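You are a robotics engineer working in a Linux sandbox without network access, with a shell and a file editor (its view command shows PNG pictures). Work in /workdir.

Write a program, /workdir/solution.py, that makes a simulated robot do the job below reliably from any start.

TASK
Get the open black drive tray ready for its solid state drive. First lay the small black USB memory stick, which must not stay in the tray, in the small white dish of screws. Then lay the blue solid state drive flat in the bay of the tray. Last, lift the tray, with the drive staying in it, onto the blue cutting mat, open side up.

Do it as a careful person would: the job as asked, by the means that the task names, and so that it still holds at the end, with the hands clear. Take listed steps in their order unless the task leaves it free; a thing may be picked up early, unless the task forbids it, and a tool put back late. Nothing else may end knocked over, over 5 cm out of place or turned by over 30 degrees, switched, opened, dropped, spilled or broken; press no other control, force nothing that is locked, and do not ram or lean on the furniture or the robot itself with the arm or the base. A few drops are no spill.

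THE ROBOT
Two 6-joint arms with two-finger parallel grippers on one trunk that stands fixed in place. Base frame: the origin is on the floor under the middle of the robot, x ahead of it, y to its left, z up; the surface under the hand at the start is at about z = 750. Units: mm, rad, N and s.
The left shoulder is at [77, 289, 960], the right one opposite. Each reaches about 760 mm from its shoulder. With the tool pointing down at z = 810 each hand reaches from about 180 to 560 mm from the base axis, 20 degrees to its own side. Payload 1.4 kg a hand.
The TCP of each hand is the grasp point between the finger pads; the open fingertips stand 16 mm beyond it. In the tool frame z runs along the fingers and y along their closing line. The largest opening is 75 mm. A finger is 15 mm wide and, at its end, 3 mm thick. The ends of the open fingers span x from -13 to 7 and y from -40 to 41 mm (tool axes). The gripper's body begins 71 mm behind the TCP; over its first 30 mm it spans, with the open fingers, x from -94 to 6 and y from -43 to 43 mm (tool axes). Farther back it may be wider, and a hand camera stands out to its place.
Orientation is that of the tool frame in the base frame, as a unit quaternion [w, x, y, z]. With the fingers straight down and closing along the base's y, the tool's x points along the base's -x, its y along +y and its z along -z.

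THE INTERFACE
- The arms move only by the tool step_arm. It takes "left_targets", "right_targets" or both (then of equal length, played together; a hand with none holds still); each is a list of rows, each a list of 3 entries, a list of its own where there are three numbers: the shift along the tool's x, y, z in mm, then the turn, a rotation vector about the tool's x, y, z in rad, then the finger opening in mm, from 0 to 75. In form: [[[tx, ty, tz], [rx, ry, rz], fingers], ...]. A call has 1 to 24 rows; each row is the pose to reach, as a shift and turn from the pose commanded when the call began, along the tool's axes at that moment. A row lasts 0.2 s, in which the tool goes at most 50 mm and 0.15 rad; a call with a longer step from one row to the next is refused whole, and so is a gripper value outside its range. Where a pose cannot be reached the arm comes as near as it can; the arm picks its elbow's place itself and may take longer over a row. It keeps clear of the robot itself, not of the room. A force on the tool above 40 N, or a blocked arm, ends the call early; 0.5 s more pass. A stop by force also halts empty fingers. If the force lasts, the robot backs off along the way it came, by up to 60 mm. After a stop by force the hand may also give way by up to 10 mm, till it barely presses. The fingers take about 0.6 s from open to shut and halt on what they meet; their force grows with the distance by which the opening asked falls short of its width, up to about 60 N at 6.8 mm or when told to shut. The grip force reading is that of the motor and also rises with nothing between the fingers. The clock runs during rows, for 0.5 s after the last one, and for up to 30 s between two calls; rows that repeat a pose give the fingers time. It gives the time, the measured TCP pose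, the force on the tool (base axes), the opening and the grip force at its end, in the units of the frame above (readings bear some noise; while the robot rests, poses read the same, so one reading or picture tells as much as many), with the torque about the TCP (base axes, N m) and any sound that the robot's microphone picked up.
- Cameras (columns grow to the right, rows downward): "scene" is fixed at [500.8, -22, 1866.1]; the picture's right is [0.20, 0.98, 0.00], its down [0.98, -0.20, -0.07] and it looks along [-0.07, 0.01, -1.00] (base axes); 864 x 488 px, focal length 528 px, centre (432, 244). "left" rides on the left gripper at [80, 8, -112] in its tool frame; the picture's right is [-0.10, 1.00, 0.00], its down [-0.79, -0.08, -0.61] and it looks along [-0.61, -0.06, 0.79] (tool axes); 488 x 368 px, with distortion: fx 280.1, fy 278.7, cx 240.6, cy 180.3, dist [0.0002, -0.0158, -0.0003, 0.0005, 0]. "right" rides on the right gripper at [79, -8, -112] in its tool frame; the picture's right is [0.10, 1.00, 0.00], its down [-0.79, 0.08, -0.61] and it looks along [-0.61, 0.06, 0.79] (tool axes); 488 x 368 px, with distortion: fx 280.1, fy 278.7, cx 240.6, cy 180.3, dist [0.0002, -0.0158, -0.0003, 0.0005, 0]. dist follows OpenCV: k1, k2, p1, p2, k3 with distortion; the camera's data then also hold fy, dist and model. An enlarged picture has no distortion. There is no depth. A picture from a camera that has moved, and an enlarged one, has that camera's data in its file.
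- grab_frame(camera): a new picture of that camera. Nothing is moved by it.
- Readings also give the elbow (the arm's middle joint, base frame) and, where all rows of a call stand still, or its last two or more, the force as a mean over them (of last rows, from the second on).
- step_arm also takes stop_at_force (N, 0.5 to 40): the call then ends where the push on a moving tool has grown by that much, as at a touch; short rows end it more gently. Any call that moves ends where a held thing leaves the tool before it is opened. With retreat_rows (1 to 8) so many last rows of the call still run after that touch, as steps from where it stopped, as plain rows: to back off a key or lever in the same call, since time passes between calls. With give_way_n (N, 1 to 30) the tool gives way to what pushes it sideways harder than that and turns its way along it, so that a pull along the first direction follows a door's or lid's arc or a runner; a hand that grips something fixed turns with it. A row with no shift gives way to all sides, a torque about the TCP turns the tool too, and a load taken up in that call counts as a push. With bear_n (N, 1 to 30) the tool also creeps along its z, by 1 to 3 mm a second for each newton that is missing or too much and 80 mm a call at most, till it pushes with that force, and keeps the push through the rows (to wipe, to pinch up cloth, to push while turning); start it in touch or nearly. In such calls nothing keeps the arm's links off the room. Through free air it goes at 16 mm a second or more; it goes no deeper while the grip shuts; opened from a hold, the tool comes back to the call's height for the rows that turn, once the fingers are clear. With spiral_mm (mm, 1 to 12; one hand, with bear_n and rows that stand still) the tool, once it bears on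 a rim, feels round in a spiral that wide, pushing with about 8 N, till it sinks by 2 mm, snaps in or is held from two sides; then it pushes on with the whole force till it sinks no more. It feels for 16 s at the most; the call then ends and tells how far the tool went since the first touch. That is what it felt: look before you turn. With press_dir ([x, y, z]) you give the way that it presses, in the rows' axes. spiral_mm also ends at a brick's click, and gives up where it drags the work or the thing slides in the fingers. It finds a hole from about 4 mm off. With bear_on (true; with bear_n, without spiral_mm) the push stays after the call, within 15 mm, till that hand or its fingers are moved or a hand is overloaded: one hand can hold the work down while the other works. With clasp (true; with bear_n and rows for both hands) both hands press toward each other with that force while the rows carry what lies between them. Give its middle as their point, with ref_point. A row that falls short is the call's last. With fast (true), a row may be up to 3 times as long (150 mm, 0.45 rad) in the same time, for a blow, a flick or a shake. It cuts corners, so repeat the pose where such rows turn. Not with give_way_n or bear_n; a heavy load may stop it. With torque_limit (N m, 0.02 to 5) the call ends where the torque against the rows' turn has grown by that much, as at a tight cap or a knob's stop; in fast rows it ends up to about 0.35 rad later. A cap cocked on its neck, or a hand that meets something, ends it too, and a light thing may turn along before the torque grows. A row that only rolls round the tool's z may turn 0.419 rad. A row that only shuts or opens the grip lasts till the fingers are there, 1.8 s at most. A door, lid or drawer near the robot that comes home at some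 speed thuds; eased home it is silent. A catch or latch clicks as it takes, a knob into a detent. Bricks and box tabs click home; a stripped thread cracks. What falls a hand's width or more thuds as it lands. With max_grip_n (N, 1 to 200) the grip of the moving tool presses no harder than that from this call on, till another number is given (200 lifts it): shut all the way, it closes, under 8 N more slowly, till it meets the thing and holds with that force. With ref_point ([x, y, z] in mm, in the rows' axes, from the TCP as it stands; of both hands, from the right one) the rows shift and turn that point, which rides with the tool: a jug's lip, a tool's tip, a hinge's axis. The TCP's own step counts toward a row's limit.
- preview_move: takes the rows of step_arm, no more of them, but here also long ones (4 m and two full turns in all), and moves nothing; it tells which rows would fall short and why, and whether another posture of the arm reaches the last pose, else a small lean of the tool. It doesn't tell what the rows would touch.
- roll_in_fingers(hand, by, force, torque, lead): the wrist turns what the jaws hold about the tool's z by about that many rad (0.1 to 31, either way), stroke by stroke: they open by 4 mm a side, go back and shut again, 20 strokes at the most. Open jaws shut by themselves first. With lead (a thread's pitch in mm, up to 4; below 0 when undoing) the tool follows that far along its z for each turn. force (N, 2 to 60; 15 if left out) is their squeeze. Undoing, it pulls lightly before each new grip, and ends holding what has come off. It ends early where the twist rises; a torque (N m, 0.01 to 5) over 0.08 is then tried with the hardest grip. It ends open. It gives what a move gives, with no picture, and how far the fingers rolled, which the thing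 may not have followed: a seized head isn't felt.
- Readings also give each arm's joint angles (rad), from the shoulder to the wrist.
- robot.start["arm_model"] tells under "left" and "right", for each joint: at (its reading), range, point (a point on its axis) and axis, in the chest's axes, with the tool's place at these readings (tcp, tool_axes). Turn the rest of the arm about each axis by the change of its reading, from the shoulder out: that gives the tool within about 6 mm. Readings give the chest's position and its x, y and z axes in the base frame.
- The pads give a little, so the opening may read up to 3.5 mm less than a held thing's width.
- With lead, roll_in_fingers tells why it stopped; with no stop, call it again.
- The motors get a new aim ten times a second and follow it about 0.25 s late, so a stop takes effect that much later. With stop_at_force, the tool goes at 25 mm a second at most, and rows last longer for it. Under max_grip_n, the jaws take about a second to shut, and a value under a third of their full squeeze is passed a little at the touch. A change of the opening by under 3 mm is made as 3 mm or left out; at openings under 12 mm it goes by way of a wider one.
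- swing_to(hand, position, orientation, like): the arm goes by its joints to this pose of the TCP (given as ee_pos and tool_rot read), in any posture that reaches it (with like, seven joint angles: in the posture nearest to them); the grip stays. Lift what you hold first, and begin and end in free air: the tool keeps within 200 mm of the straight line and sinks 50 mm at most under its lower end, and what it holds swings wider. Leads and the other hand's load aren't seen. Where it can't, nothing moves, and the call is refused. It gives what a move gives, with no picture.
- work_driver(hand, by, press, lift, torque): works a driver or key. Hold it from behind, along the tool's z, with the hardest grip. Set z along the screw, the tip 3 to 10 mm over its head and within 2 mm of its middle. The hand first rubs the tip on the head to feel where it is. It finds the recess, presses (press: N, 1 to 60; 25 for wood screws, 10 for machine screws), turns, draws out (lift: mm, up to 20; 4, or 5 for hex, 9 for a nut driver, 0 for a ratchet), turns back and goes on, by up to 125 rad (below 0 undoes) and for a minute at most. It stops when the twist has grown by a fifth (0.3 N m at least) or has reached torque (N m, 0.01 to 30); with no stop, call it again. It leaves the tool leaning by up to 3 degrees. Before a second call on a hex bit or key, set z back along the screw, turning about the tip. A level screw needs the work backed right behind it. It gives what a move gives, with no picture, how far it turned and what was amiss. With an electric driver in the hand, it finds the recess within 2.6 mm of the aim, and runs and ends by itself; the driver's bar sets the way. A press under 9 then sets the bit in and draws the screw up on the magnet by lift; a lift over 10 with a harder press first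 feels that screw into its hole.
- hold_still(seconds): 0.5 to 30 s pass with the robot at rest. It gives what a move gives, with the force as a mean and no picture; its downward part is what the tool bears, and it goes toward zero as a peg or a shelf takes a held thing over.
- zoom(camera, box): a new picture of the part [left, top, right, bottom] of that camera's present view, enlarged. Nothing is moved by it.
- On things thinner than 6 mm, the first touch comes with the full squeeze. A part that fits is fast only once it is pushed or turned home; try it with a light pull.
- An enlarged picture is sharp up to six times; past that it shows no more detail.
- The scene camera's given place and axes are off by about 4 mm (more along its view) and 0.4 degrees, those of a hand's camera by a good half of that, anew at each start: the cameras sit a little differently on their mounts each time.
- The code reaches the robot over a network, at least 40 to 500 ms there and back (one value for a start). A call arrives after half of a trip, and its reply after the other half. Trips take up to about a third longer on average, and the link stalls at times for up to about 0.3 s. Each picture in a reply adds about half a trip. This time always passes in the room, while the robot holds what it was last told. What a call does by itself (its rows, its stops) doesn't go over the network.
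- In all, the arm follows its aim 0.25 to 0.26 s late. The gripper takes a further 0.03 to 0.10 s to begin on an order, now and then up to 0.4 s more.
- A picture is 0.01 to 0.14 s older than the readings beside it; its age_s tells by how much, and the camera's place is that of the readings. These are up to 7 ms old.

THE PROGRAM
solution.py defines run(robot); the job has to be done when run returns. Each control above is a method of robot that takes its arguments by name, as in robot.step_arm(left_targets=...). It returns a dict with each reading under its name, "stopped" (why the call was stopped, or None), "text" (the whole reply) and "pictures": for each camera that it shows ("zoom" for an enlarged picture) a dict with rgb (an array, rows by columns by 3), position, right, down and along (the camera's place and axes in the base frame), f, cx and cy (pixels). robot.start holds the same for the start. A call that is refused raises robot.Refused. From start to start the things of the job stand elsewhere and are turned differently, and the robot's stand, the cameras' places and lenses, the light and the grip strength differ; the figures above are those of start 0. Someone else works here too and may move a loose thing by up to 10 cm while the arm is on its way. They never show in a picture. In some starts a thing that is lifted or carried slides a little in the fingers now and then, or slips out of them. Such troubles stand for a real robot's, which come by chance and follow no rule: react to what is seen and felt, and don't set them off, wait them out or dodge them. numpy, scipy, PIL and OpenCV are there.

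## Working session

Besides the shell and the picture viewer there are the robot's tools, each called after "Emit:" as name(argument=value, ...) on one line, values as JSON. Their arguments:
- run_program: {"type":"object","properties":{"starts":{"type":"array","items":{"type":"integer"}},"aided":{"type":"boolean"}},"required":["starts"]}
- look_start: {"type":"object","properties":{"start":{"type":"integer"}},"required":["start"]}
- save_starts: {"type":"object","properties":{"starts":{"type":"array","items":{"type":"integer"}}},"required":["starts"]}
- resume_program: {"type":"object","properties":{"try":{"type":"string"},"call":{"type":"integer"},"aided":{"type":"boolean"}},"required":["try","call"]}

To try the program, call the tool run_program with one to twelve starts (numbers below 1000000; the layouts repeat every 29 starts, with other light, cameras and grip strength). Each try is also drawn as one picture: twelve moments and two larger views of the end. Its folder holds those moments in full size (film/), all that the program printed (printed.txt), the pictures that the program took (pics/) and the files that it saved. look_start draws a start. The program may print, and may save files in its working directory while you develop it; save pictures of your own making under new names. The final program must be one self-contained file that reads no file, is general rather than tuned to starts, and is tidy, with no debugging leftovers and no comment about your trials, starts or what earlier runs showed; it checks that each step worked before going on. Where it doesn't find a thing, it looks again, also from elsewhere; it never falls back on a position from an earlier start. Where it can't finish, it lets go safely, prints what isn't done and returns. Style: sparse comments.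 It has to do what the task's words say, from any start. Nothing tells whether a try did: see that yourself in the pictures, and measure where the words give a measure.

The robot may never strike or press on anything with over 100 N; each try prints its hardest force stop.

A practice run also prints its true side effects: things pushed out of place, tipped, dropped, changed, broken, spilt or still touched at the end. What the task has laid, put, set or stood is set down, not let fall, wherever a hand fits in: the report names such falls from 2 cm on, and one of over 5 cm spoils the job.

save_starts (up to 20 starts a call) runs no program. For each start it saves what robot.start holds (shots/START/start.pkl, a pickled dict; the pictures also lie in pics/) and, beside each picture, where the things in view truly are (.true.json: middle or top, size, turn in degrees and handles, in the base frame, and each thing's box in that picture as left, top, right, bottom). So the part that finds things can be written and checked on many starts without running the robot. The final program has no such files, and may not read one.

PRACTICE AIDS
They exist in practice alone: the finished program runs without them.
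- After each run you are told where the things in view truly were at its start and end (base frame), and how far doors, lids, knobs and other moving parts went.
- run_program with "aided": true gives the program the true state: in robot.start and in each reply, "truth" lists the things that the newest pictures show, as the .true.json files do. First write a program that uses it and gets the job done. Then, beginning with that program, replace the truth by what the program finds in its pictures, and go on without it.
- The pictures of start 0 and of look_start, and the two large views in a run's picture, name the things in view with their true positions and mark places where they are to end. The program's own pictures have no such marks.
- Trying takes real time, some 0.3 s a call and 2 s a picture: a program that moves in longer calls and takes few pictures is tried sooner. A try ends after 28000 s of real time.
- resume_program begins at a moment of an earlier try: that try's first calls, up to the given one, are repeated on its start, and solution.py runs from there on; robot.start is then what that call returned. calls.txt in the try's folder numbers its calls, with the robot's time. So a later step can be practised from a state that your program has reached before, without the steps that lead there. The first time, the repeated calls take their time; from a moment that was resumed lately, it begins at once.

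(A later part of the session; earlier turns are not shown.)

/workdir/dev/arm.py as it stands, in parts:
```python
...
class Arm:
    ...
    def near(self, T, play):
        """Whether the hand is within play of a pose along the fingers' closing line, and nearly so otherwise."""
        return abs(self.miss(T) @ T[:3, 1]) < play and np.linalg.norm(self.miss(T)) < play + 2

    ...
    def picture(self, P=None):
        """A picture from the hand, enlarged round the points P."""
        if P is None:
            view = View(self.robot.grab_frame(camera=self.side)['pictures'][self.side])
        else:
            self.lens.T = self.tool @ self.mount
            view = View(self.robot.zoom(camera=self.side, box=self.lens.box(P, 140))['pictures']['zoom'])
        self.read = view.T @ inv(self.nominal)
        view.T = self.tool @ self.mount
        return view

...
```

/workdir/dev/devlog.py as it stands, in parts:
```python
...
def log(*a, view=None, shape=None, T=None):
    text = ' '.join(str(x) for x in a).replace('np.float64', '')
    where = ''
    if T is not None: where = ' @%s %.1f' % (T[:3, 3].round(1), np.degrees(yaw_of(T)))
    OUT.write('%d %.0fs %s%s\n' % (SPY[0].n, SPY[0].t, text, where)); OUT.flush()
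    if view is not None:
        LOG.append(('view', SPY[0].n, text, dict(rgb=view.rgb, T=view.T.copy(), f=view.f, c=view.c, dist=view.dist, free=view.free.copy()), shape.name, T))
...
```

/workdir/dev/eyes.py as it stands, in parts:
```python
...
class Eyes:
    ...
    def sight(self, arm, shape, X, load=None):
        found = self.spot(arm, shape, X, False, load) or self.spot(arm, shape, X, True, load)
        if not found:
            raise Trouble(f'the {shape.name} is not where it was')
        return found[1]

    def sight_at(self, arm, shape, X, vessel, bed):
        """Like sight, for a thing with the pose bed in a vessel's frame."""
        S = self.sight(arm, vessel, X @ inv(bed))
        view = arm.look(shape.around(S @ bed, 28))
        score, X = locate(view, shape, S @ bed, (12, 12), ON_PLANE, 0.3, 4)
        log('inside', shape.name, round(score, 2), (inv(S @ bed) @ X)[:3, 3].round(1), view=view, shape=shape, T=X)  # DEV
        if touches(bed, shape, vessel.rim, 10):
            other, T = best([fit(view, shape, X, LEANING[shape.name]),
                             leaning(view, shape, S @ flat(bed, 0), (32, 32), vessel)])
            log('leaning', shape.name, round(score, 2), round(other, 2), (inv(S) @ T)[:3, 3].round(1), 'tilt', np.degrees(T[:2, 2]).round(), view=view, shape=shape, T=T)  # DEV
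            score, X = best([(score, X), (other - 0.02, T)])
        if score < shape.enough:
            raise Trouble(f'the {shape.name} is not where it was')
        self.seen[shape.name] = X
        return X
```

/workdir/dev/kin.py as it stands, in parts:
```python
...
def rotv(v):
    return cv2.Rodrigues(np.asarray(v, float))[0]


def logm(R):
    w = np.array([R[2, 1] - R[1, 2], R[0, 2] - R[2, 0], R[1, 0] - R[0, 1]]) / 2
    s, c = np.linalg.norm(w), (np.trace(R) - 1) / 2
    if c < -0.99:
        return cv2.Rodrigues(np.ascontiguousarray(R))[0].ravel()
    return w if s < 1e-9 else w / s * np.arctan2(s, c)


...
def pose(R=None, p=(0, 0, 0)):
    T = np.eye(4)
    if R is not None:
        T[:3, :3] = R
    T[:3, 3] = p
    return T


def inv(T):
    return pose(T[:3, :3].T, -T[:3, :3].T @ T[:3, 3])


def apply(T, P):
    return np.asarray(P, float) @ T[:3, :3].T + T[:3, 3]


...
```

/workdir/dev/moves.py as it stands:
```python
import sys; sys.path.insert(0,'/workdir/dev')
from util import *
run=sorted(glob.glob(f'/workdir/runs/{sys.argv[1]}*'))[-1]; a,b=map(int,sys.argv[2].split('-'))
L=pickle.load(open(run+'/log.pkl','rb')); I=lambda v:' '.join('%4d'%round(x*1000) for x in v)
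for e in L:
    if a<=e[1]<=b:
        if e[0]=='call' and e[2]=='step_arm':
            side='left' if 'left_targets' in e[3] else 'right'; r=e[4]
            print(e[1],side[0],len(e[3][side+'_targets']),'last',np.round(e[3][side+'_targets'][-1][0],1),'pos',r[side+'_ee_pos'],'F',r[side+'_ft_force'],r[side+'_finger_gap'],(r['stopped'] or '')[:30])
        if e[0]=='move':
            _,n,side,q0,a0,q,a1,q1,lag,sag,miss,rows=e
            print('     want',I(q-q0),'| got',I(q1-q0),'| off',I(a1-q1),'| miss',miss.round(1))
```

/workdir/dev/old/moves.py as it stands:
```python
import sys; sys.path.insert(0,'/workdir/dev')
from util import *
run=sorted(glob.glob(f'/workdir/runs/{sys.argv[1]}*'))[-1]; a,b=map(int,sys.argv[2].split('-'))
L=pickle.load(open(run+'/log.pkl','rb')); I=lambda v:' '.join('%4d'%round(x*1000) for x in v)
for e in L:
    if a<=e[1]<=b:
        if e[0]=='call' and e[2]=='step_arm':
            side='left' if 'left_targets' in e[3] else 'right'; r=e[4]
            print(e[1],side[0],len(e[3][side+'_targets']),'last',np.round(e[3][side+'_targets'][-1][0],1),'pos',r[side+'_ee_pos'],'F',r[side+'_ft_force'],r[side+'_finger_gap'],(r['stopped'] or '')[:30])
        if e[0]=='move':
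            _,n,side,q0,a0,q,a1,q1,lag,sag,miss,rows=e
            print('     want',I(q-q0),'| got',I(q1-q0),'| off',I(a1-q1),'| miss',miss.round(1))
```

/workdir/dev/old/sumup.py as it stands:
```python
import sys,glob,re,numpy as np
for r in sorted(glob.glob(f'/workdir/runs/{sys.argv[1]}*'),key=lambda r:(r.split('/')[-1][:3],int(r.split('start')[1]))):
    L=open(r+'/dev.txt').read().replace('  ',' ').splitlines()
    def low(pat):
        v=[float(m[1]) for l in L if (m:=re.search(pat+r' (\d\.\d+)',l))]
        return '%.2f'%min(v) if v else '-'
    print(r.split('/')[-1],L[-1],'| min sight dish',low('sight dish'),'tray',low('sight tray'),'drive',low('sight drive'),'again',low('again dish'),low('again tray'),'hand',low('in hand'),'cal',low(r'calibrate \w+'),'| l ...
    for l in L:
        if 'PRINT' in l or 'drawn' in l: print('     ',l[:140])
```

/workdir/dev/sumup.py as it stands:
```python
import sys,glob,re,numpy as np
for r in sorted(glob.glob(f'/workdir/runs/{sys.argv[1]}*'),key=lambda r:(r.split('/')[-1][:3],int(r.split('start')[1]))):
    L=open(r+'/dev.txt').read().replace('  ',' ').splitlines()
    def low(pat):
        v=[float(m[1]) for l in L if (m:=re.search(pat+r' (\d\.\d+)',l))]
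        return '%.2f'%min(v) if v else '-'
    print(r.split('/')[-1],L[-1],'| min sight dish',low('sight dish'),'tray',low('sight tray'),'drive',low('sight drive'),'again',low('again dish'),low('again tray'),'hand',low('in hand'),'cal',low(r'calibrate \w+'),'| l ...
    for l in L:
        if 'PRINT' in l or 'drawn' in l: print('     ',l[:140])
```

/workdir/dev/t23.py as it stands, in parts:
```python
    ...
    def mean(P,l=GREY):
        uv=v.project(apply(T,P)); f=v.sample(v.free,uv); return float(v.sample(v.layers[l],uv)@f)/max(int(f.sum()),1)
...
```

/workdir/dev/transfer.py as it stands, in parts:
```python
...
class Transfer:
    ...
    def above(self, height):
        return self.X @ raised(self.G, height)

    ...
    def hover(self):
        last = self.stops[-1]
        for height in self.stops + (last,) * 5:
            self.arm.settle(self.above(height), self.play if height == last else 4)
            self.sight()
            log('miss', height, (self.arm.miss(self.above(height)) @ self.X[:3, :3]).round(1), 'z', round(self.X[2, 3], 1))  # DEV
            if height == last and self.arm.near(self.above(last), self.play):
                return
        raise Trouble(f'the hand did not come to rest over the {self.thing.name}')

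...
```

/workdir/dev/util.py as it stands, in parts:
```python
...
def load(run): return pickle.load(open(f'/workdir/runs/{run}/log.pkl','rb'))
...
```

Emit:
run_program(starts=[19,20,22,23,24,26], aided=true)

```text
start 19: the program ran to its end; ended at 289 s after 164 calls; force stops 0; side effects: none; picture: runs/014_start19/film.png
truly, at the start (base frame, mm): usb stick middle [292.0, 6.0, 759.0], turned -172.0 degrees; white screw dish top [375.0, -212.0, 751.0], turned -109.0 degrees; solid state drive middle [387.0, 230.0, 753.0], turned 17.0 degrees; black enclosure tray bay top [291.0, 10.0, 755.0], turned 98.0 degrees; enclosure tray middle [289.0, 26.0, 766.0], turned 98.0 degrees; blue cutting mat top [650.0, 0.0, 753.0], turned -90.0 degrees; black enclosure power switch middle [268.0, 118.0, 767.0], turned to -12.0 degrees (shut -12.0, open 12.0); drive screw middle [376.0, -184.0, 754.0], turned 0.0 degrees; drive screw middle [369.0, -203.0, 755.0], turned -71.0 degrees; drive screw middle [392.0, -190.0, 755.0], turned -82.0 degrees; screw dish middle [375.0, -212.0, 756.0], turned -109.0 degrees; drive screw middle [365.0, -222.0, 754.0], turned 146.0 degrees; drive screw middle [381.0, -223.0, 754.0], turned 104.0 degrees; drive screw middle [360.0, -235.0, 754.0], turned 28.0 degrees; drive screw middle [374.0, -238.0, 755.0], turned -21.0 degrees; hard drive middle [535.0, 425.0, 763.0], turned -86.0 degrees
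truly, at the end (base frame, mm): usb stick middle [371.0, -217.0, 761.0], turned -109.0 degrees; white screw dish top [375.0, -212.0, 751.0], turned -109.0 degrees; solid state drive middle [591.0, 65.0, 761.0], turned -89.0 degrees; black enclosure tray bay top [592.0, 65.0, 758.0], turned 90.0 degrees; enclosure tray middle [592.0, 81.0, 769.0], turned 90.0 degrees; blue cutting mat top [650.0, 0.0, 753.0], turned -90.0 degrees; hard drive middle [535.0, 425.0, 763.0], turned -86.0 degrees; hard drive middle [525.0, 620.0, 763.0], turned -95.0 degrees; square usb plug middle [546.0, -481.0, 756.0], turned 160.0 degrees; screw dish middle [375.0, -212.0, 756.0], turned -109.0 degrees; screwdriver middle [574.0, -348.0, 757.0], turned -153.0 degrees
truly, parts that move: black enclosure power switch turns from -12 (shut) to 12 (open) degrees: -12 at the start, -12 to -12 on the way, -12 at the end; grey enclosure power switch turns from -12 (shut) to 12 (open) degrees: -12 at the start, -12 to -12 on the way, -12 at the end
dropped on purpose

start 20: the program ran to its end; ended at 378 s after 250 calls; force stops 0; side effects: none; picture: runs/014_start20/film.png
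truly, at the start (base frame, mm): usb stick middle [288.0, -47.0, 759.0], turned -147.0 degrees; white screw dish top [423.0, -254.0, 751.0], turned 101.0 degrees; solid state drive middle [417.0, 194.0, 753.0], turned 56.0 degrees; black enclosure tray bay top [286.0, -44.0, 755.0], turned 123.0 degrees; enclosure tray middle [277.0, -30.0, 766.0], turned 123.0 degrees; blue cutting mat top [650.0, -50.0, 753.0], turned -90.0 degrees; drive screw middle [424.0, -227.0, 754.0], turned -123.0 degrees; screw dish middle [423.0, -254.0, 756.0], turned 101.0 degrees; hard drive middle [535.0, 375.0, 763.0], turned -86.0 degrees; cutting mat middle [649.0, -49.0, 751.0], turned -90.0 degrees; screwdriver middle [574.0, -398.0, 757.0], turned -153.0 degrees
truly, at the end (base frame, mm): usb stick middle [426.0, -260.0, 762.0], turned -76.0 degrees; white screw dish top [423.0, -254.0, 751.0], turned 101.0 degrees; solid state drive middle [594.0, -142.0, 761.0], turned 90.0 degrees; black enclosure tray bay top [593.0, -140.0, 758.0], turned 90.0 degrees; enclosure tray middle [593.0, -124.0, 769.0], turned 90.0 degrees; blue cutting mat top [650.0, -50.0, 753.0], turned -90.0 degrees; screw dish middle [423.0, -254.0, 756.0], turned 101.0 degrees; hard drive middle [535.0, 375.0, 763.0], turned -86.0 degrees; square usb plug middle [546.0, -531.0, 756.0], turned 160.0 degrees; screwdriver middle [574.0, -398.0, 757.0], turned -153.0 degrees; drive screw middle [424.0, -227.0, 754.0], turned -122.0 degrees
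truly, parts that move: screw box lid turns from 0 (shut) to 150 (open) degrees: -0 at the start, -0 to -0 on the way, -0 at the end; grey enclosure power switch turns from -12 (shut) to 12 (open) degrees: -12 at the start, -12 to -12 on the way, -12 at the end; black enclosure power switch turns from -12 (shut) to 12 (open) degrees: -12 at the start, -12 to -12 on the way, -12 at the end
the hand did not come to rest over the drive
the hand did not come to rest over the drive
the hand did not come to rest over the drive
dropped on purpose

start 22: the program ran to its end; ended at 301 s after 152 calls; force stops 0; side effects: none; picture: runs/014_start22/film.png
truly, at the start (base frame, mm): usb stick middle [390.0, -29.0, 759.0], turned -34.0 degrees; white screw dish top [335.0, -323.0, 751.0], turned 34.0 degrees; solid state drive middle [240.0, 159.0, 753.0], turned 98.0 degrees; black enclosure tray bay top [388.0, -33.0, 755.0], turned -124.0 degrees; enclosure tray middle [379.0, -46.0, 766.0], turned -124.0 degrees; blue cutting mat top [650.0, -50.0, 753.0], turned -90.0 degrees; black enclosure power switch middle [333.0, -129.0, 767.0], turned to -12.0 degrees (shut -12.0, open 12.0); drive screw middle [308.0, -331.0, 755.0], turned 61.0 degrees; screw dish middle [335.0, -323.0, 756.0], turned 34.0 degrees; drive screw middle [334.0, -333.0, 755.0], turned 72.0 degrees; drive screw middle [318.0, -345.0, 754.0], turned 143.0 degrees; cutting mat middle [649.0, -49.0, 751.0], turned -90.0 degrees; hard drive middle [535.0, 375.0, 763.0], turned -86.0 degrees; screwdriver middle [574.0, -398.0, 757.0], turned -153.0 degrees
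truly, at the end (base frame, mm): usb stick middle [334.0, -323.0, 762.0], turned 32.0 degrees; white screw dish top [335.0, -323.0, 751.0], turned 34.0 degrees; solid state drive middle [599.0, -119.0, 761.0], turned 89.0 degrees; black enclosure tray bay top [597.0, -121.0, 758.0], turned -90.0 degrees; enclosure tray middle [597.0, -137.0, 769.0], turned -90.0 degrees; blue cutting mat top [650.0, -50.0, 753.0], turned -90.0 degrees; screw dish middle [335.0, -323.0, 756.0], turned 34.0 degrees; square usb plug middle [546.0, -531.0, 756.0], turned 160.0 degrees; hard drive middle [535.0, 375.0, 763.0], turned -86.0 degrees; screwdriver middle [574.0, -398.0, 757.0], turned -153.0 degrees
truly, parts that move: black enclosure power switch turns from -12 (shut) to 12 (open) degrees: -12 at the start, -12 to -12 on the way, -12 at the end; screw box lid turns from 0 (shut) to 150 (open) degrees: -0 at the start, -0 to -0 on the way, -0 at the end
dropped on purpose

start 23: the program ran to its end; ended at 208 s after 146 calls; force stops 0; side effects: none; picture: runs/014_start23/film.png
truly, at the start (base frame, mm): usb stick middle [309.0, -38.0, 759.0], turned 60.0 degrees; white screw dish top [246.0, -306.0, 751.0], turned -158.0 degrees; solid state drive middle [256.0, 218.0, 753.0], turned -25.0 degrees; black enclosure tray bay top [312.0, -40.0, 755.0], turned -30.0 degrees; enclosure tray middle [326.0, -48.0, 766.0], turned -30.0 degrees; blue cutting mat top [650.0, -100.0, 753.0], turned -90.0 degrees; drive screw middle [274.0, -304.0, 755.0], turned -131.0 degrees; screw dish middle [246.0, -306.0, 756.0], turned -158.0 degrees; hard drive middle [535.0, 325.0, 763.0], turned -86.0 degrees; screwdriver middle [574.0, -448.0, 757.0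], turned -153.0 degrees; cutting mat middle [649.0, -99.0, 751.0], turned -90.0 degrees
truly, at the end (base frame, mm): usb stick middle [243.0, -306.0, 762.0], turned 22.0 degrees; white screw dish top [246.0, -306.0, 751.0], turned -158.0 degrees; solid state drive middle [593.0, -85.0, 761.0], turned -89.0 degrees; black enclosure tray bay top [592.0, -84.0, 758.0], turned -89.0 degrees; enclosure tray middle [592.0, -101.0, 769.0], turned -89.0 degrees; blue cutting mat top [650.0, -100.0, 753.0], turned -90.0 degrees; screw dish middle [246.0, -306.0, 756.0], turned -158.0 degrees; screwdriver middle [574.0, -448.0, 757.0], turned -153.0 degrees; square usb plug middle [546.0, -581.0, 756.0], turned 160.0 degrees; hard drive middle [535.0, 325.0, 763.0], turned -86.0 degrees
truly, parts that move: black enclosure power switch turns from -12 (shut) to 12 (open) degrees: -12 at the start, -12 to -12 on the way, -12 at the end; screw box lid turns from 0 (shut) to 150 (open) degrees: -0 at the start, -0 to -0 on the way, -0 at the end
dropped on purpose

start 24: the program ran to its end; ended at 230 s after 153 calls; force stops 0; side effects: none; picture: runs/014_start24/film.png
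truly, at the start (base frame, mm): usb stick middle [294.0, 74.0, 759.0], turned 24.0 degrees; white screw dish top [430.0, -215.0, 751.0], turned -56.0 degrees; solid state drive middle [460.0, 240.0, 753.0], turned 109.0 degrees; black enclosure tray bay top [295.0, 71.0, 755.0], turned -66.0 degrees; enclosure tray middle [302.0, 56.0, 766.0], turned -66.0 degrees; blue cutting mat top [700.0, 0.0, 753.0], turned -90.0 degrees; screw dish middle [430.0, -215.0, 756.0], turned -56.0 degrees
truly, at the end (base frame, mm): usb stick middle [429.0, -213.0, 762.0], turned -58.0 degrees; white screw dish top [430.0, -215.0, 751.0], turned -56.0 degrees; solid state drive middle [656.0, 135.0, 761.0], turned 180.0 degrees; black enclosure tray bay top [653.0, 133.0, 758.0], turned 0.0 degrees; enclosure tray middle [670.0, 133.0, 769.0], turned 0.0 degrees; blue cutting mat top [700.0, 0.0, 753.0], turned -90.0 degrees; screw dish middle [430.0, -215.0, 756.0], turned -56.0 degrees; hard drive middle [585.0, 425.0, 763.0], turned -86.0 degrees; hard drive middle [575.0, 620.0, 763.0], turned -95.0 degrees; square usb plug middle [596.0, -481.0, 756.0], turned 160.0 degrees
truly, parts that move: black enclosure power switch turns from -12 (shut) to 12 (open) degrees: -12 at the start, -12 to -12 on the way, -12 at the end
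dropped on purpose

start 26: the program ran to its end; ended at 248 s after 176 calls; force stops 0; side effects: none; picture: runs/014_start26/film.png
truly, at the start (base frame, mm): usb stick middle [330.0, -31.0, 759.0], turned 43.0 degrees; white screw dish top [383.0, -233.0, 751.0], turned -25.0 degrees; solid state drive middle [244.0, 137.0, 753.0], turned -151.0 degrees; black enclosure tray bay top [333.0, -33.0, 755.0], turned -47.0 degrees; enclosure tray middle [344.0, -45.0, 766.0], turned -47.0 degrees; blue cutting mat top [650.0, -100.0, 753.0], turned -90.0 degrees; screw dish middle [383.0, -233.0, 756.0], turned -25.0 degrees; hard drive middle [535.0, 325.0, 763.0], turned -86.0 degrees; screwdriver middle [574.0, -448.0, 757.0], turned -153.0 degrees; cutting mat middle [649.0, -99.0, 751.0], turned -90.0 degrees
truly, at the end (base frame, mm): usb stick middle [381.0, -233.0, 762.0], turned -27.0 degrees; white screw dish top [383.0, -233.0, 751.0], turned -25.0 degrees; solid state drive middle [594.0, -126.0, 761.0], turned 91.0 degrees; black enclosure tray bay top [593.0, -125.0, 758.0], turned -89.0 degrees; enclosure tray middle [594.0, -142.0, 769.0], turned -89.0 degrees; blue cutting mat top [650.0, -100.0, 753.0], turned -90.0 degrees; hard drive middle [525.0, 520.0, 763.0], turned -95.0 degrees; screw dish middle [383.0, -233.0, 756.0], turned -25.0 degrees; screwdriver middle [574.0, -448.0, 757.0], turned -153.0 degrees; square usb plug middle [546.0, -581.0, 756.0], turned 160.0 degrees; hard drive middle [535.0, 325.0, 763.0], turned -86.0 degrees; plastic backing card middle [520.0, 685.0, 750.0], turned 0.0 degrees
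truly, parts that move: grey enclosure power switch turns from -12 (shut) to 12 (open) degrees: -12 at the start, -12 to -12 on the way, -12 at the end; screw box lid turns from 0 (shut) to 150 (open) degrees: -0 at the start, -0 to -0 on the way, -0 at the end
the left arm stopped short: stopped in row 13 (left hand): the held thing left the tool; the commanded pose is now the measured one
dropped on purpose
```

```bash
cd /workdir/dev; python3 sumup.py 014; grep -n " miss \|PRINT\|plan drive" ../runs/014_start20/dev.txt | sed -n '4,24p' | cut -c1-130; for s in 19 20 22 23 24 26; do echo == $s; sed -n '/DROP/,/plan tray/p' ../runs/014_start$s/dev.txt | grep "DROP\|plan drive\|nudge\|drawn\|lower\|leaning drive" | head -9 | cut -c1-125; done
```

```text
014_start19 164 284s cpu 28 | min sight dish 0.89 tray 0.70 drive 0.99 again 0.91 0.67 hand 0.78 cal 0.82 | lowers 9 hovers 11 plans 4 sweeps 0
      80 140s PRINT dropped on purpose
014_start20 250 375s cpu 42 | min sight dish 0.88 tray 0.59 drive 0.96 again 0.85 0.80 hand 0.76 cal 0.84 | lowers 9 hovers 30 plans 7 sweeps 0
      80 113s PRINT the hand did not come to rest over the drive
      110 157s PRINT the hand did not come to rest over the drive
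      140 202s PRINT the hand did not come to rest over the drive
      171 258s PRINT dropped on purpose
014_start22 152 296s cpu 28 | min sight dish 0.92 tray 0.56 drive 0.94 again 0.89 0.85 hand 0.70 cal 0.83 | lowers 9 hovers 9 plans 4 sweeps 0
      70 138s PRINT dropped on purpose
014_start23 146 204s cpu 27 | min sight dish 0.85 tray 0.64 drive 0.99 again 0.86 0.73 hand 0.72 cal 0.89 | lowers 9 hovers 7 plans 5 sweeps 0
      70 99s PRINT dropped on purpose
014_start24 153 227s cpu 31 | min sight dish 0.88 tray 0.66 drive 0.95 again 0.80 0.79 hand 0.71 cal 0.89 | lowers 9 hovers 9 plans 4 sweeps 0
      71 104s PRINT dropped on purpose
014_start26 176 245s cpu 34 | min sight dish 0.89 tray 0.59 drive 0.99 again 0.80 0.79 hand 0.71 cal 0.89 | lowers 10 hovers 10 plans 5 sweeps 0
      74 100s PRINT the left arm stopped short: stopped in row 13 (left hand): the held thing left the tool; the commanded pose is now the measure
      104 145s PRINT dropped on purpose
53:64 100s miss 25 [-2.3 -0.9 -0.7] z 753.1
55:67 102s miss 9 [-0.1  0.9  1.1] z 753.6
57:72 107s miss 9 [-0.2  1.9  0. ] z 753.4
59:74 108s miss 9 [-0.   1.1  0. ] z 753.9
61:76 110s miss 9 [-0.   1.1  0. ] z 753.8
63:78 111s miss 9 [-0.   1.1 -0. ] z 753.8
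65:80 113s miss 9 [-0.   1.1 -0. ] z 753.9
66:80 113s PRINT the hand did not come to rest over the drive
75:88 126s plan drive left 0.74 pitch 0 on [0. 0. 1.] at [422. 196. 767.] -124 to [292. -43. 755.] 124 ease 1.0
79:95 145s miss 25 [-2.7 -0.  -1.7] z 753.0
81:97 147s miss 9 [1.2 0.7 0.2] z 753.0
83:100 149s miss 9 [1.2 0.9 0.1] z 753.0
85:103 152s miss 9 [0.9 2.3 0.3] z 753.4
87:105 153s miss 9 [1.1 0.9 0.7] z 753.7
89:107 155s miss 9 [0.1 0.8 0.7] z 753.5
91:110 157s miss 9 [-0.2  1.7  0.2] z 753.7
92:110 157s PRINT the hand did not come to rest over the drive
101:118 170s plan drive left 0.74 pitch 0 on [0. 0. 1.] at [422. 196. 767.] -124 to [292. -43. 755.] 123 ease 1.0
105:125 190s miss 25 [-3.4  0.5 -1.6] z 753.3
107:128 193s miss 9 [ 0.   1.2 -0.6] z 753.1
109:130 194s miss 9 [-0.2  1.9 -0.6] z 753.4
== 19
77 134s DROP drive 20 at 16
89 151s leaning drive 0.59 0.89 [ 53.8 -74.4  12.9] tilt [21.  0.] @[346.3  90.3 766. ] -49.1
89 151s plan drive left 1.93 pitch 8 on [32.6  0.   1.8] at [370.  67. 773.] -49 to [282.  11. 755.] -82 ease 1.0
95 170s leaning drive 0.46 0.99 [ 53.1 -76.5  23.4] tilt [21.  4.] @[353.   85.7 773. ] -45.4
98 174s leaning drive 0.99 0.99 [ 53.2 -76.7  23.6] tilt [21.  5.] @[351.6  84.7 772.9] -45.5
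101 178s leaning drive 0.98 0.98 [ 53.3 -76.6  23.7] tilt [21.  5.] @[350.2  82.9 773. ] -45.8
105 182s leaning drive 0.98 0.99 [ 53.  -76.9  23.7] tilt [21.  4.] @[350.1  83.  773.2] -45.8
106 186s lower [ 0.6 -0.8 -0.2]
116 204s lower [-0.7  0.  -0.4]
== 20
168 252s DROP drive 0 at -4
181 270s leaning drive 0.43 0.99 [ -1.2 -27.3  21.9] tilt [-19. -13.] @[306.1 -15.4 766.8] 123.6
181 270s plan drive left 1.22 pitch 0 on [0.  0.  2.5] at [300. -20. 789.] -56 to [292. -43. 755.] 123 ease 1.0
187 286s leaning drive 0.96 0.98 [ -0.4 -27.4  22.4] tilt [-18. -12.] @[288.5 -31.4 774.2] 123.3
190 290s leaning drive 0.95 0.99 [ -1.1 -26.3  19.5] tilt [-19. -12.] @[289.4 -33.5 772.8] 123.6
194 294s leaning drive 0.98 0.99 [ -1.4 -26.   18.6] tilt [-20. -12.] @[291.  -32.8 772.9] 123.9
197 297s leaning drive 0.99 0.99 [ -1.3 -26.   18.6] tilt [-20. -12.] @[291.8 -31.8 772.9] 124.0
198 299s lower [ 0.8 -1.1  0.7]
208 313s lower [-0.  -0.2  0.2]
== 22
67 130s DROP drive 5 at -10
79 155s leaning drive 0.45 0.99 [-34.  -32.2  19.5] tilt [ 20. -14.] @[381.1   0.8 765.2] 56.8
79 155s plan drive right 1.41 pitch 8 on [0.6 0.  3.3] at [387.  -5. 787.] 57 to [398. -32. 755.] 56 ease 1.0
85 173s leaning drive 0.94 1.0 [-33.  -32.1  22.5] tilt [ 21. -14.] @[370.9  -7.3 771.7] 55.4
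88 178s leaning drive 0.98 0.99 [-33.6 -32.1  21.2] tilt [ 21. -15.] @[371.4  -4.5 772.8] 56.1
92 184s leaning drive 0.99 0.99 [-33.6 -32.   21. ] tilt [ 21. -15.] @[370.   -3.9 772.9] 56.3
95 188s leaning drive 0.99 0.99 [-33.6 -31.9  21.1] tilt [ 21. -15.] @[369.8  -3.5 773.2] 56.3
98 192s leaning drive 0.99 0.99 [-33.6 -32.1  21. ] tilt [ 21. -15.] @[369.7  -3.3 773. ] 56.3
100 198s lower [ 0.3 -0.3  0.7]
== 23
67 92s DROP drive 0 at -15
79 111s leaning drive 0.37 0.99 [-32.8  35.   21.8] tilt [-14. -23.] @[327.9  -6.5 768. ] -30.1
79 111s plan drive right 1.41 pitch 0 on [0.  0.  2.5] at [323. -14. 788.] -30 to [324. -45. 755.] -30 ease 1.0
84 123s leaning drive 0.99 1.0 [-33.1  34.7  21.1] tilt [-12. -23.] @[307.   10.6 784.5] -25.0
87 126s leaning drive 0.98 0.99 [-32.9  35.   22.5] tilt [-11. -24.] @[303.9  16.6 784.4] -25.3
91 129s leaning drive 0.99 0.99 [-32.8  34.9  21.7] tilt [-11. -24.] @[305.1  16.8 785.1] -25.1
92 132s lower [ 1.  -1.1 -0.6]
102 145s lower [-0.6  0.3  1. ]
106 147s lower [ 0.1 -0.4  1. ]
== 24
68 98s DROP drive 31 at 16
80 117s leaning drive 0.39 0.91 [-22.3  73.3  20.2] tilt [26. 12.] @[358.2 107.7 764.3] 114.2
80 117s plan drive left 1.43 pitch 8 on [-0.6  0.   3.3] at [366. 113. 787.] -66 to [294.  72. 755.] 114 ease 1.0
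86 131s leaning drive 0.97 0.97 [-23.7  73.6  19.4] tilt [26. 12.] @[358.2 106.4 769.4] 114.7
89 135s leaning drive 0.96 0.97 [-23.3  73.2  18.5] tilt [26. 12.] @[358.2 105.9 768.6] 114.8
92 138s leaning drive 0.96 0.97 [-23.2  73.6  18.5] tilt [26. 12.] @[357.2 104.4 769.2] 114.6
95 140s leaning drive 0.97 0.97 [-23.3  73.6  18.6] tilt [26. 12.] @[357.2 104.5 769.2] 114.6
98 143s leaning drive 0.97 0.97 [-23.3  73.7  18.6] tilt [26. 12.] @[357.  104.6 769. ] 114.6
99 145s lower [1.4 0.5 0.9]
== 26
101 139s DROP drive -6 at -10
113 156s leaning drive 0.54 0.98 [-85.2  30.4  34.4] tilt [ 1. -2.] @[311.9  34.3 783.2] 159.1
113 156s plan drive left 0.51 pitch 0 on [0. 0. 1.] at [312.  34. 801.] -21 to [337. -37. 755.] 133 ease 1.0
119 170s leaning drive 0.98 0.99 [-85.   31.   32.6] tilt [ 2. -2.] @[301.   21.8 784.7] 160.5
122 174s leaning drive 0.98 0.99 [-85.2  31.1  32. ] tilt [ 2. -1.] @[297.7  18.7 784.1] 160.2
125 176s leaning drive 0.98 0.99 [-84.8  31.   33.3] tilt [ 1. -2.] @[297.7  19.  783.6] 160.1
126 179s lower [-0.1 -0.4 -0.2]
135 188s lower [-1.2 -1.1  0.1]
139 191s lower [ 0.3 -0.7  1.2]
```

```bash
cd /workdir/dev; python3 moves.py 014_start20 65-80 | cut -c1-150; sed -n '54,65p' ../runs/014_start20/dev.txt | cut -c1-140; python3 - <<'EOF'
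from util import *
from arm import *
for run in sorted(glob.glob('/workdir/runs/014*')):
    L=pickle.load(open(run+'/log.pkl','rb')); C=[e for e in L if e[0]=='call']; D={'left':[],'right':[]}
    for a,b in zip(C,C[1:]):
        if a[2]=='step_arm' and b[2]=='zoom' and b[3]['camera']!='scene':
            s=b[3]['camera']
            if s+'_ee_pos' in b[4]: D[s].append(np.array(b[4][s+'_ee_pos'])-a[4][s+'_ee_pos'])
    print(run[-7:],[ (k,len(v),np.abs(v).mean(0).round(2) if v else None) for k,v in D.items()], list(b[4])[:8])
EOF
```

```text
65 l 3 last [-3.2  0.  17.4] pos [417.7, 185.7, 778.7] F [-0.1, 0.5, 2.3] 75.0 
     want    7   39   20  -63    2    5 | got    6   40   19  -59   -2    6 | off    5   10    8  -11    5    2 | miss [ 0.8 -0.1  0.4]
66 l 2 last [ 1.9  4.1 -6.5] pos [418.7, 186.2, 778.5] F [2.9, -0.9, -1.6] 75.0 
     want    1   -1    1   -4    4   -1 | got   -1   -2    6  -11    2   -5 | off    4   -5   -1    2    5    2 | miss [-0.2 -0.6  0.6]
68 l 2 last [ 0.7  1.7 -2.9] pos [417.4, 186.9, 778.8] F [0.6, -0.5, -2.1] 75.0 
     want   -1   -3   -1    7   -1    3 | got   -1   -4    4    5    0    7 | off    1  -10   -7    2   -1    0 | miss [ 1.5 -0.9  0.8]
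69 l 2 last [-0.3 -0.1  3.7] pos [418.1, 186.4, 778.6] F [-2.9, 0.9, -1.2] 75.0 
     want    0    1   -5    2   -1   -4 | got    0    2   -3    1    0   -4 | off    1    1   -9    0   -1   -3 | miss [ 0.8 -0.4  1. ]
70 l 2 last [ 0.4  1.4 -3.5] pos [419.8, 185.8, 780.0] F [1.4, -1.5, -1.1] 75.0 
     want    0   -2   -2    1   -1    0 | got    0   -2   -3    0    1    0 | off    1   -8   -4    0   -1    1 | miss [-0.9  0.2 -0.4]
71 l 2 last [-0.9 -4.5  3.9] pos [419.3, 185.6, 779.7] F [2.4, -0.5, 0.0] 75.0 
     want    0    0    1    1   -1    1 | got    0   -1    3   -2   -3    0 | off    1    1    1    3    1    1 | miss [-0.4  0.4 -0.1]
73 l 2 last [-0.   0.6 -2.9] pos [418.6, 186.1, 779.7] F [1.9, -0.4, -0.5] 75.0 
     want    0   -3    5    3    0    1 | got   -1   -4    5    3    0    0 | off    1   -9    3    0    0    1 | miss [-0.1 -0.4 -0.3]
75 l 2 last [ 0.2  0.1 -0.3] pos [418.6, 186.1, 779.7] F [1.9, 0.0, -1.2] 75.0 
     want   -1   -3    4   -1    0    1 | got   -1   -2    5   -2    0    0 | off    1  -10    3    1    0    1 | miss [-0.1 -0.1  0.2]
77 l 2 last [-0.  0.  0.] pos [418.6, 186.1, 779.7] F [2.1, -1.1, -0.1] 75.0 
     want    0   -3    4   -1    0    0 | got   -1   -2    5   -2    0    0 | off    1  -10    3    0    0    1 | miss [-0.1 -0.1  0.1]
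79 l 2 last [ 0.  -0.   0.1] pos [418.6, 186.1, 779.8] F [0.3, -1.4, -1.6] 75.0 
     want   -1   -3    4   -1    0    0 | got   -1   -3    5   -2    0    0 | off    1   -9    3    0   -1    1 | miss [-0.1 -0.1  0. ]
67 102s sight drive 0.96 shift [0.3 0.4 0.5] tilt [ 0. -0.] @[418.9 186.  753.6] 56.4
67 102s miss 9 [-0.1  0.9  1.1] z 753.6
72 107s sight drive 0.96 shift [-0.3 -0.3 -0.2] tilt [ 0. -0.] @[418.5 185.7 753.4] 56.3
72 107s miss 9 [-0.2  1.9  0. ] z 753.4
74 108s sight drive 0.96 shift [-0.1  0.3  0.5] tilt [ 0. -0.] @[418.5 186.  753.9] 56.4
74 108s miss 9 [-0.   1.1  0. ] z 753.9
76 110s sight drive 0.96 shift [ 0. -0. -0.] tilt [-0. -0.] @[418.5 186.  753.8] 56.3
76 110s miss 9 [-0.   1.1  0. ] z 753.8
78 111s sight drive 0.96 shift [ 0. -0. -0.] tilt [0. 0.] @[418.5 186.  753.8] 56.3
78 111s miss 9 [-0.   1.1 -0. ] z 753.8
80 113s sight drive 0.96 shift [0.  0.  0.1] tilt [-0.  0.] @[418.5 186.  753.9] 56.3
80 113s miss 9 [-0.   1.1 -0. ] z 753.9
start19 [('left', 0, None), ('right', 0, None)] ['stopped', 'text', 'taken', 'truth']
start20 [('left', 0, None), ('right', 0, None)] ['stopped', 'text', 'taken', 'truth']
start22 [('left', 0, None), ('right', 0, None)] ['stopped', 'text', 'taken', 'truth']
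start23 [('left', 0, None), ('right', 0, None)] ['stopped', 'text', 'taken', 'truth']
start24 [('left', 0, None), ('right', 0, None)] ['stopped', 'text', 'taken', 'truth']
start26 [('left', 0, None), ('right', 0, None)] ['stopped', 'text', 'taken', 'truth']
```

```bash
cd /workdir/dev; python3 - <<'EOF'
def sub(f,a,b):
    s=open(f).read(); assert s.count(a)==1,(f,a,s.count(a)); open(f,'w').write(s.replace(a,b))
sub('arm.py','''        self.read = view.T @ inv(self.nominal)
''','''        drift = inv(self.read) @ view.T @ inv(self.nominal)
        log('drift', self.side, drift[:3, 3].round(2), (1000 * logm(drift[:3, :3])).round(1))  # DEV
        self.nominal = pose(rotv(logm(drift[:3, :3]) / 3), drift[:3, 3] / 3) @ self.nominal
        self.read = view.T @ inv(self.nominal)
''')
sub('transfer.py','''        for height in self.stops + (last,) * 5:''','''        for tries, height in enumerate(self.stops + (last,) * 5):''')
sub('transfer.py','self.arm.near(self.above(last), self.play):','self.arm.near(self.above(last), self.play + 0.12 * tries):')
sub('eyes.py','''        S = self.sight(arm, vessel, X @ inv(bed))
''','''        S = self.sight(arm, vessel, X @ inv(bed), apply(inv(arm.tool) @ X, shape.corners))
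''')
EOF
grep -H "sight tray 0.[56]\|area tray.* 0.[3456]\|close tray 0.[3456]" ../runs/014*/dev.txt | cut -c12-140; python3 show.py 014_start20,014_start22,014_start26,014_start23 'sight tray 0.(5|6[0-5])'
```

```text
_start20/dev.txt:178 270s area tray [271. -46.] 0.69 @[282.7 -29.5 745. ] 123.5
_start20/dev.txt:184 284s sight tray 0.59 shift [-11.9 -17.5  -0.2] tilt [-2.3  0.1] @[270.7 -46.9 749.8] 123.6
_start20/dev.txt:186 286s sight tray 0.64 shift [-18.6 -17.8   2.3] tilt [0.6 0.4] @[264.  -47.3 752.3] 123.6
_start20/dev.txt:189 290s sight tray 0.66 shift [-0.1 -0.4  1.7] tilt [ 1.4 -0.3] @[265.4 -46.7 753.4] 123.5
_start20/dev.txt:193 294s sight tray 0.65 shift [0.8 1.  1.3] tilt [1.  0.2] @[267.7 -46.1 754.5] 123.4
_start20/dev.txt:196 297s sight tray 0.65 shift [ 0.7  0.9 -0. ] tilt [ 0.1 -0.1] @[269.2 -45.  754.3] 123.5
_start22/dev.txt:84 173s sight tray 0.56 shift [-11.6  -4.3  -1.7] tilt [ 0.5 -1.2] @[376.8 -49.8 748.3] -125.2
_start22/dev.txt:87 178s sight tray 0.56 shift [-0.3  0.5  3.3] tilt [0.3 1.7] @[377.8 -52.3 752.5] -125.3
_start22/dev.txt:91 184s sight tray 0.65 shift [-1.2  0.7  0.3] tilt [-0.1  0.1] @[376.9 -49.8 751.9] -125.1
_start22/dev.txt:94 188s sight tray 0.63 shift [-0.2  0.5  0.2] tilt [-0.1 -0.1] @[376.7 -49.3 752. ] -125.0
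_start22/dev.txt:97 192s sight tray 0.64 shift [ 0. -0. -0.] tilt [-0.1  0.1] @[376.7 -49.4 752. ] -125.1
_start23/dev.txt:81 120s sight tray 0.64 shift [-18.1  24.3   3.6] tilt [-1.6 -1.5] @[320.5 -28.9 753.6] -24.4
_start23/dev.txt:86 126s sight tray 0.67 shift [-2.5  4.9 -0.9] tilt [-0.5  1.1] @[319.5 -30.1 762.5] -25.0
_start23/dev.txt:90 129s sight tray 0.66 shift [0.6 0.3 1.3] tilt [ 0.6 -0.1] @[319.6 -28.6 763.2] -25.1
_start24/dev.txt:88 135s sight tray 0.66 shift [ 0.5  0.3 -0.3] tilt [-0.1 -0.3] @[301.7  54.5 749.7] -65.2
_start24/dev.txt:91 138s sight tray 0.69 shift [-1.4 -1.7  0.5] tilt [-0.1  0.1] @[300.1  52.4 750.6] -65.3
_start24/dev.txt:94 140s sight tray 0.67 shift [-0.1  0.   0.1] tilt [0.  0.1] @[299.9  52.6 750.7] -65.4
_start24/dev.txt:97 143s sight tray 0.69 shift [-0.2  0.1 -0.2] tilt [-0. -0.] @[299.8  52.8 750.3] -65.3
_start26/dev.txt:116 168s sight tray 0.69 shift [-13.8 -16.9   2.8] tilt [-0.1  0.4] @[334.2 -65.5 752.8] -45.9
_start26/dev.txt:118 170s sight tray 0.64 shift [ -8.7 -11.7   2.2] tilt [-0.2 -0. ] @[339.3 -60.4 752.2] -45.4
_start26/dev.txt:121 174s sight tray 0.59 shift [-3.5 -3.  -0.6] tilt [-0.3 -0.5] @[335.2 -63.4 751.5] -45.8
_start26/dev.txt:124 176s sight tray 0.59 shift [-0.1 -0.3 -0.3] tilt [0.3 1.1] @[334.7 -64.3 751.7] -45.5
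13
```

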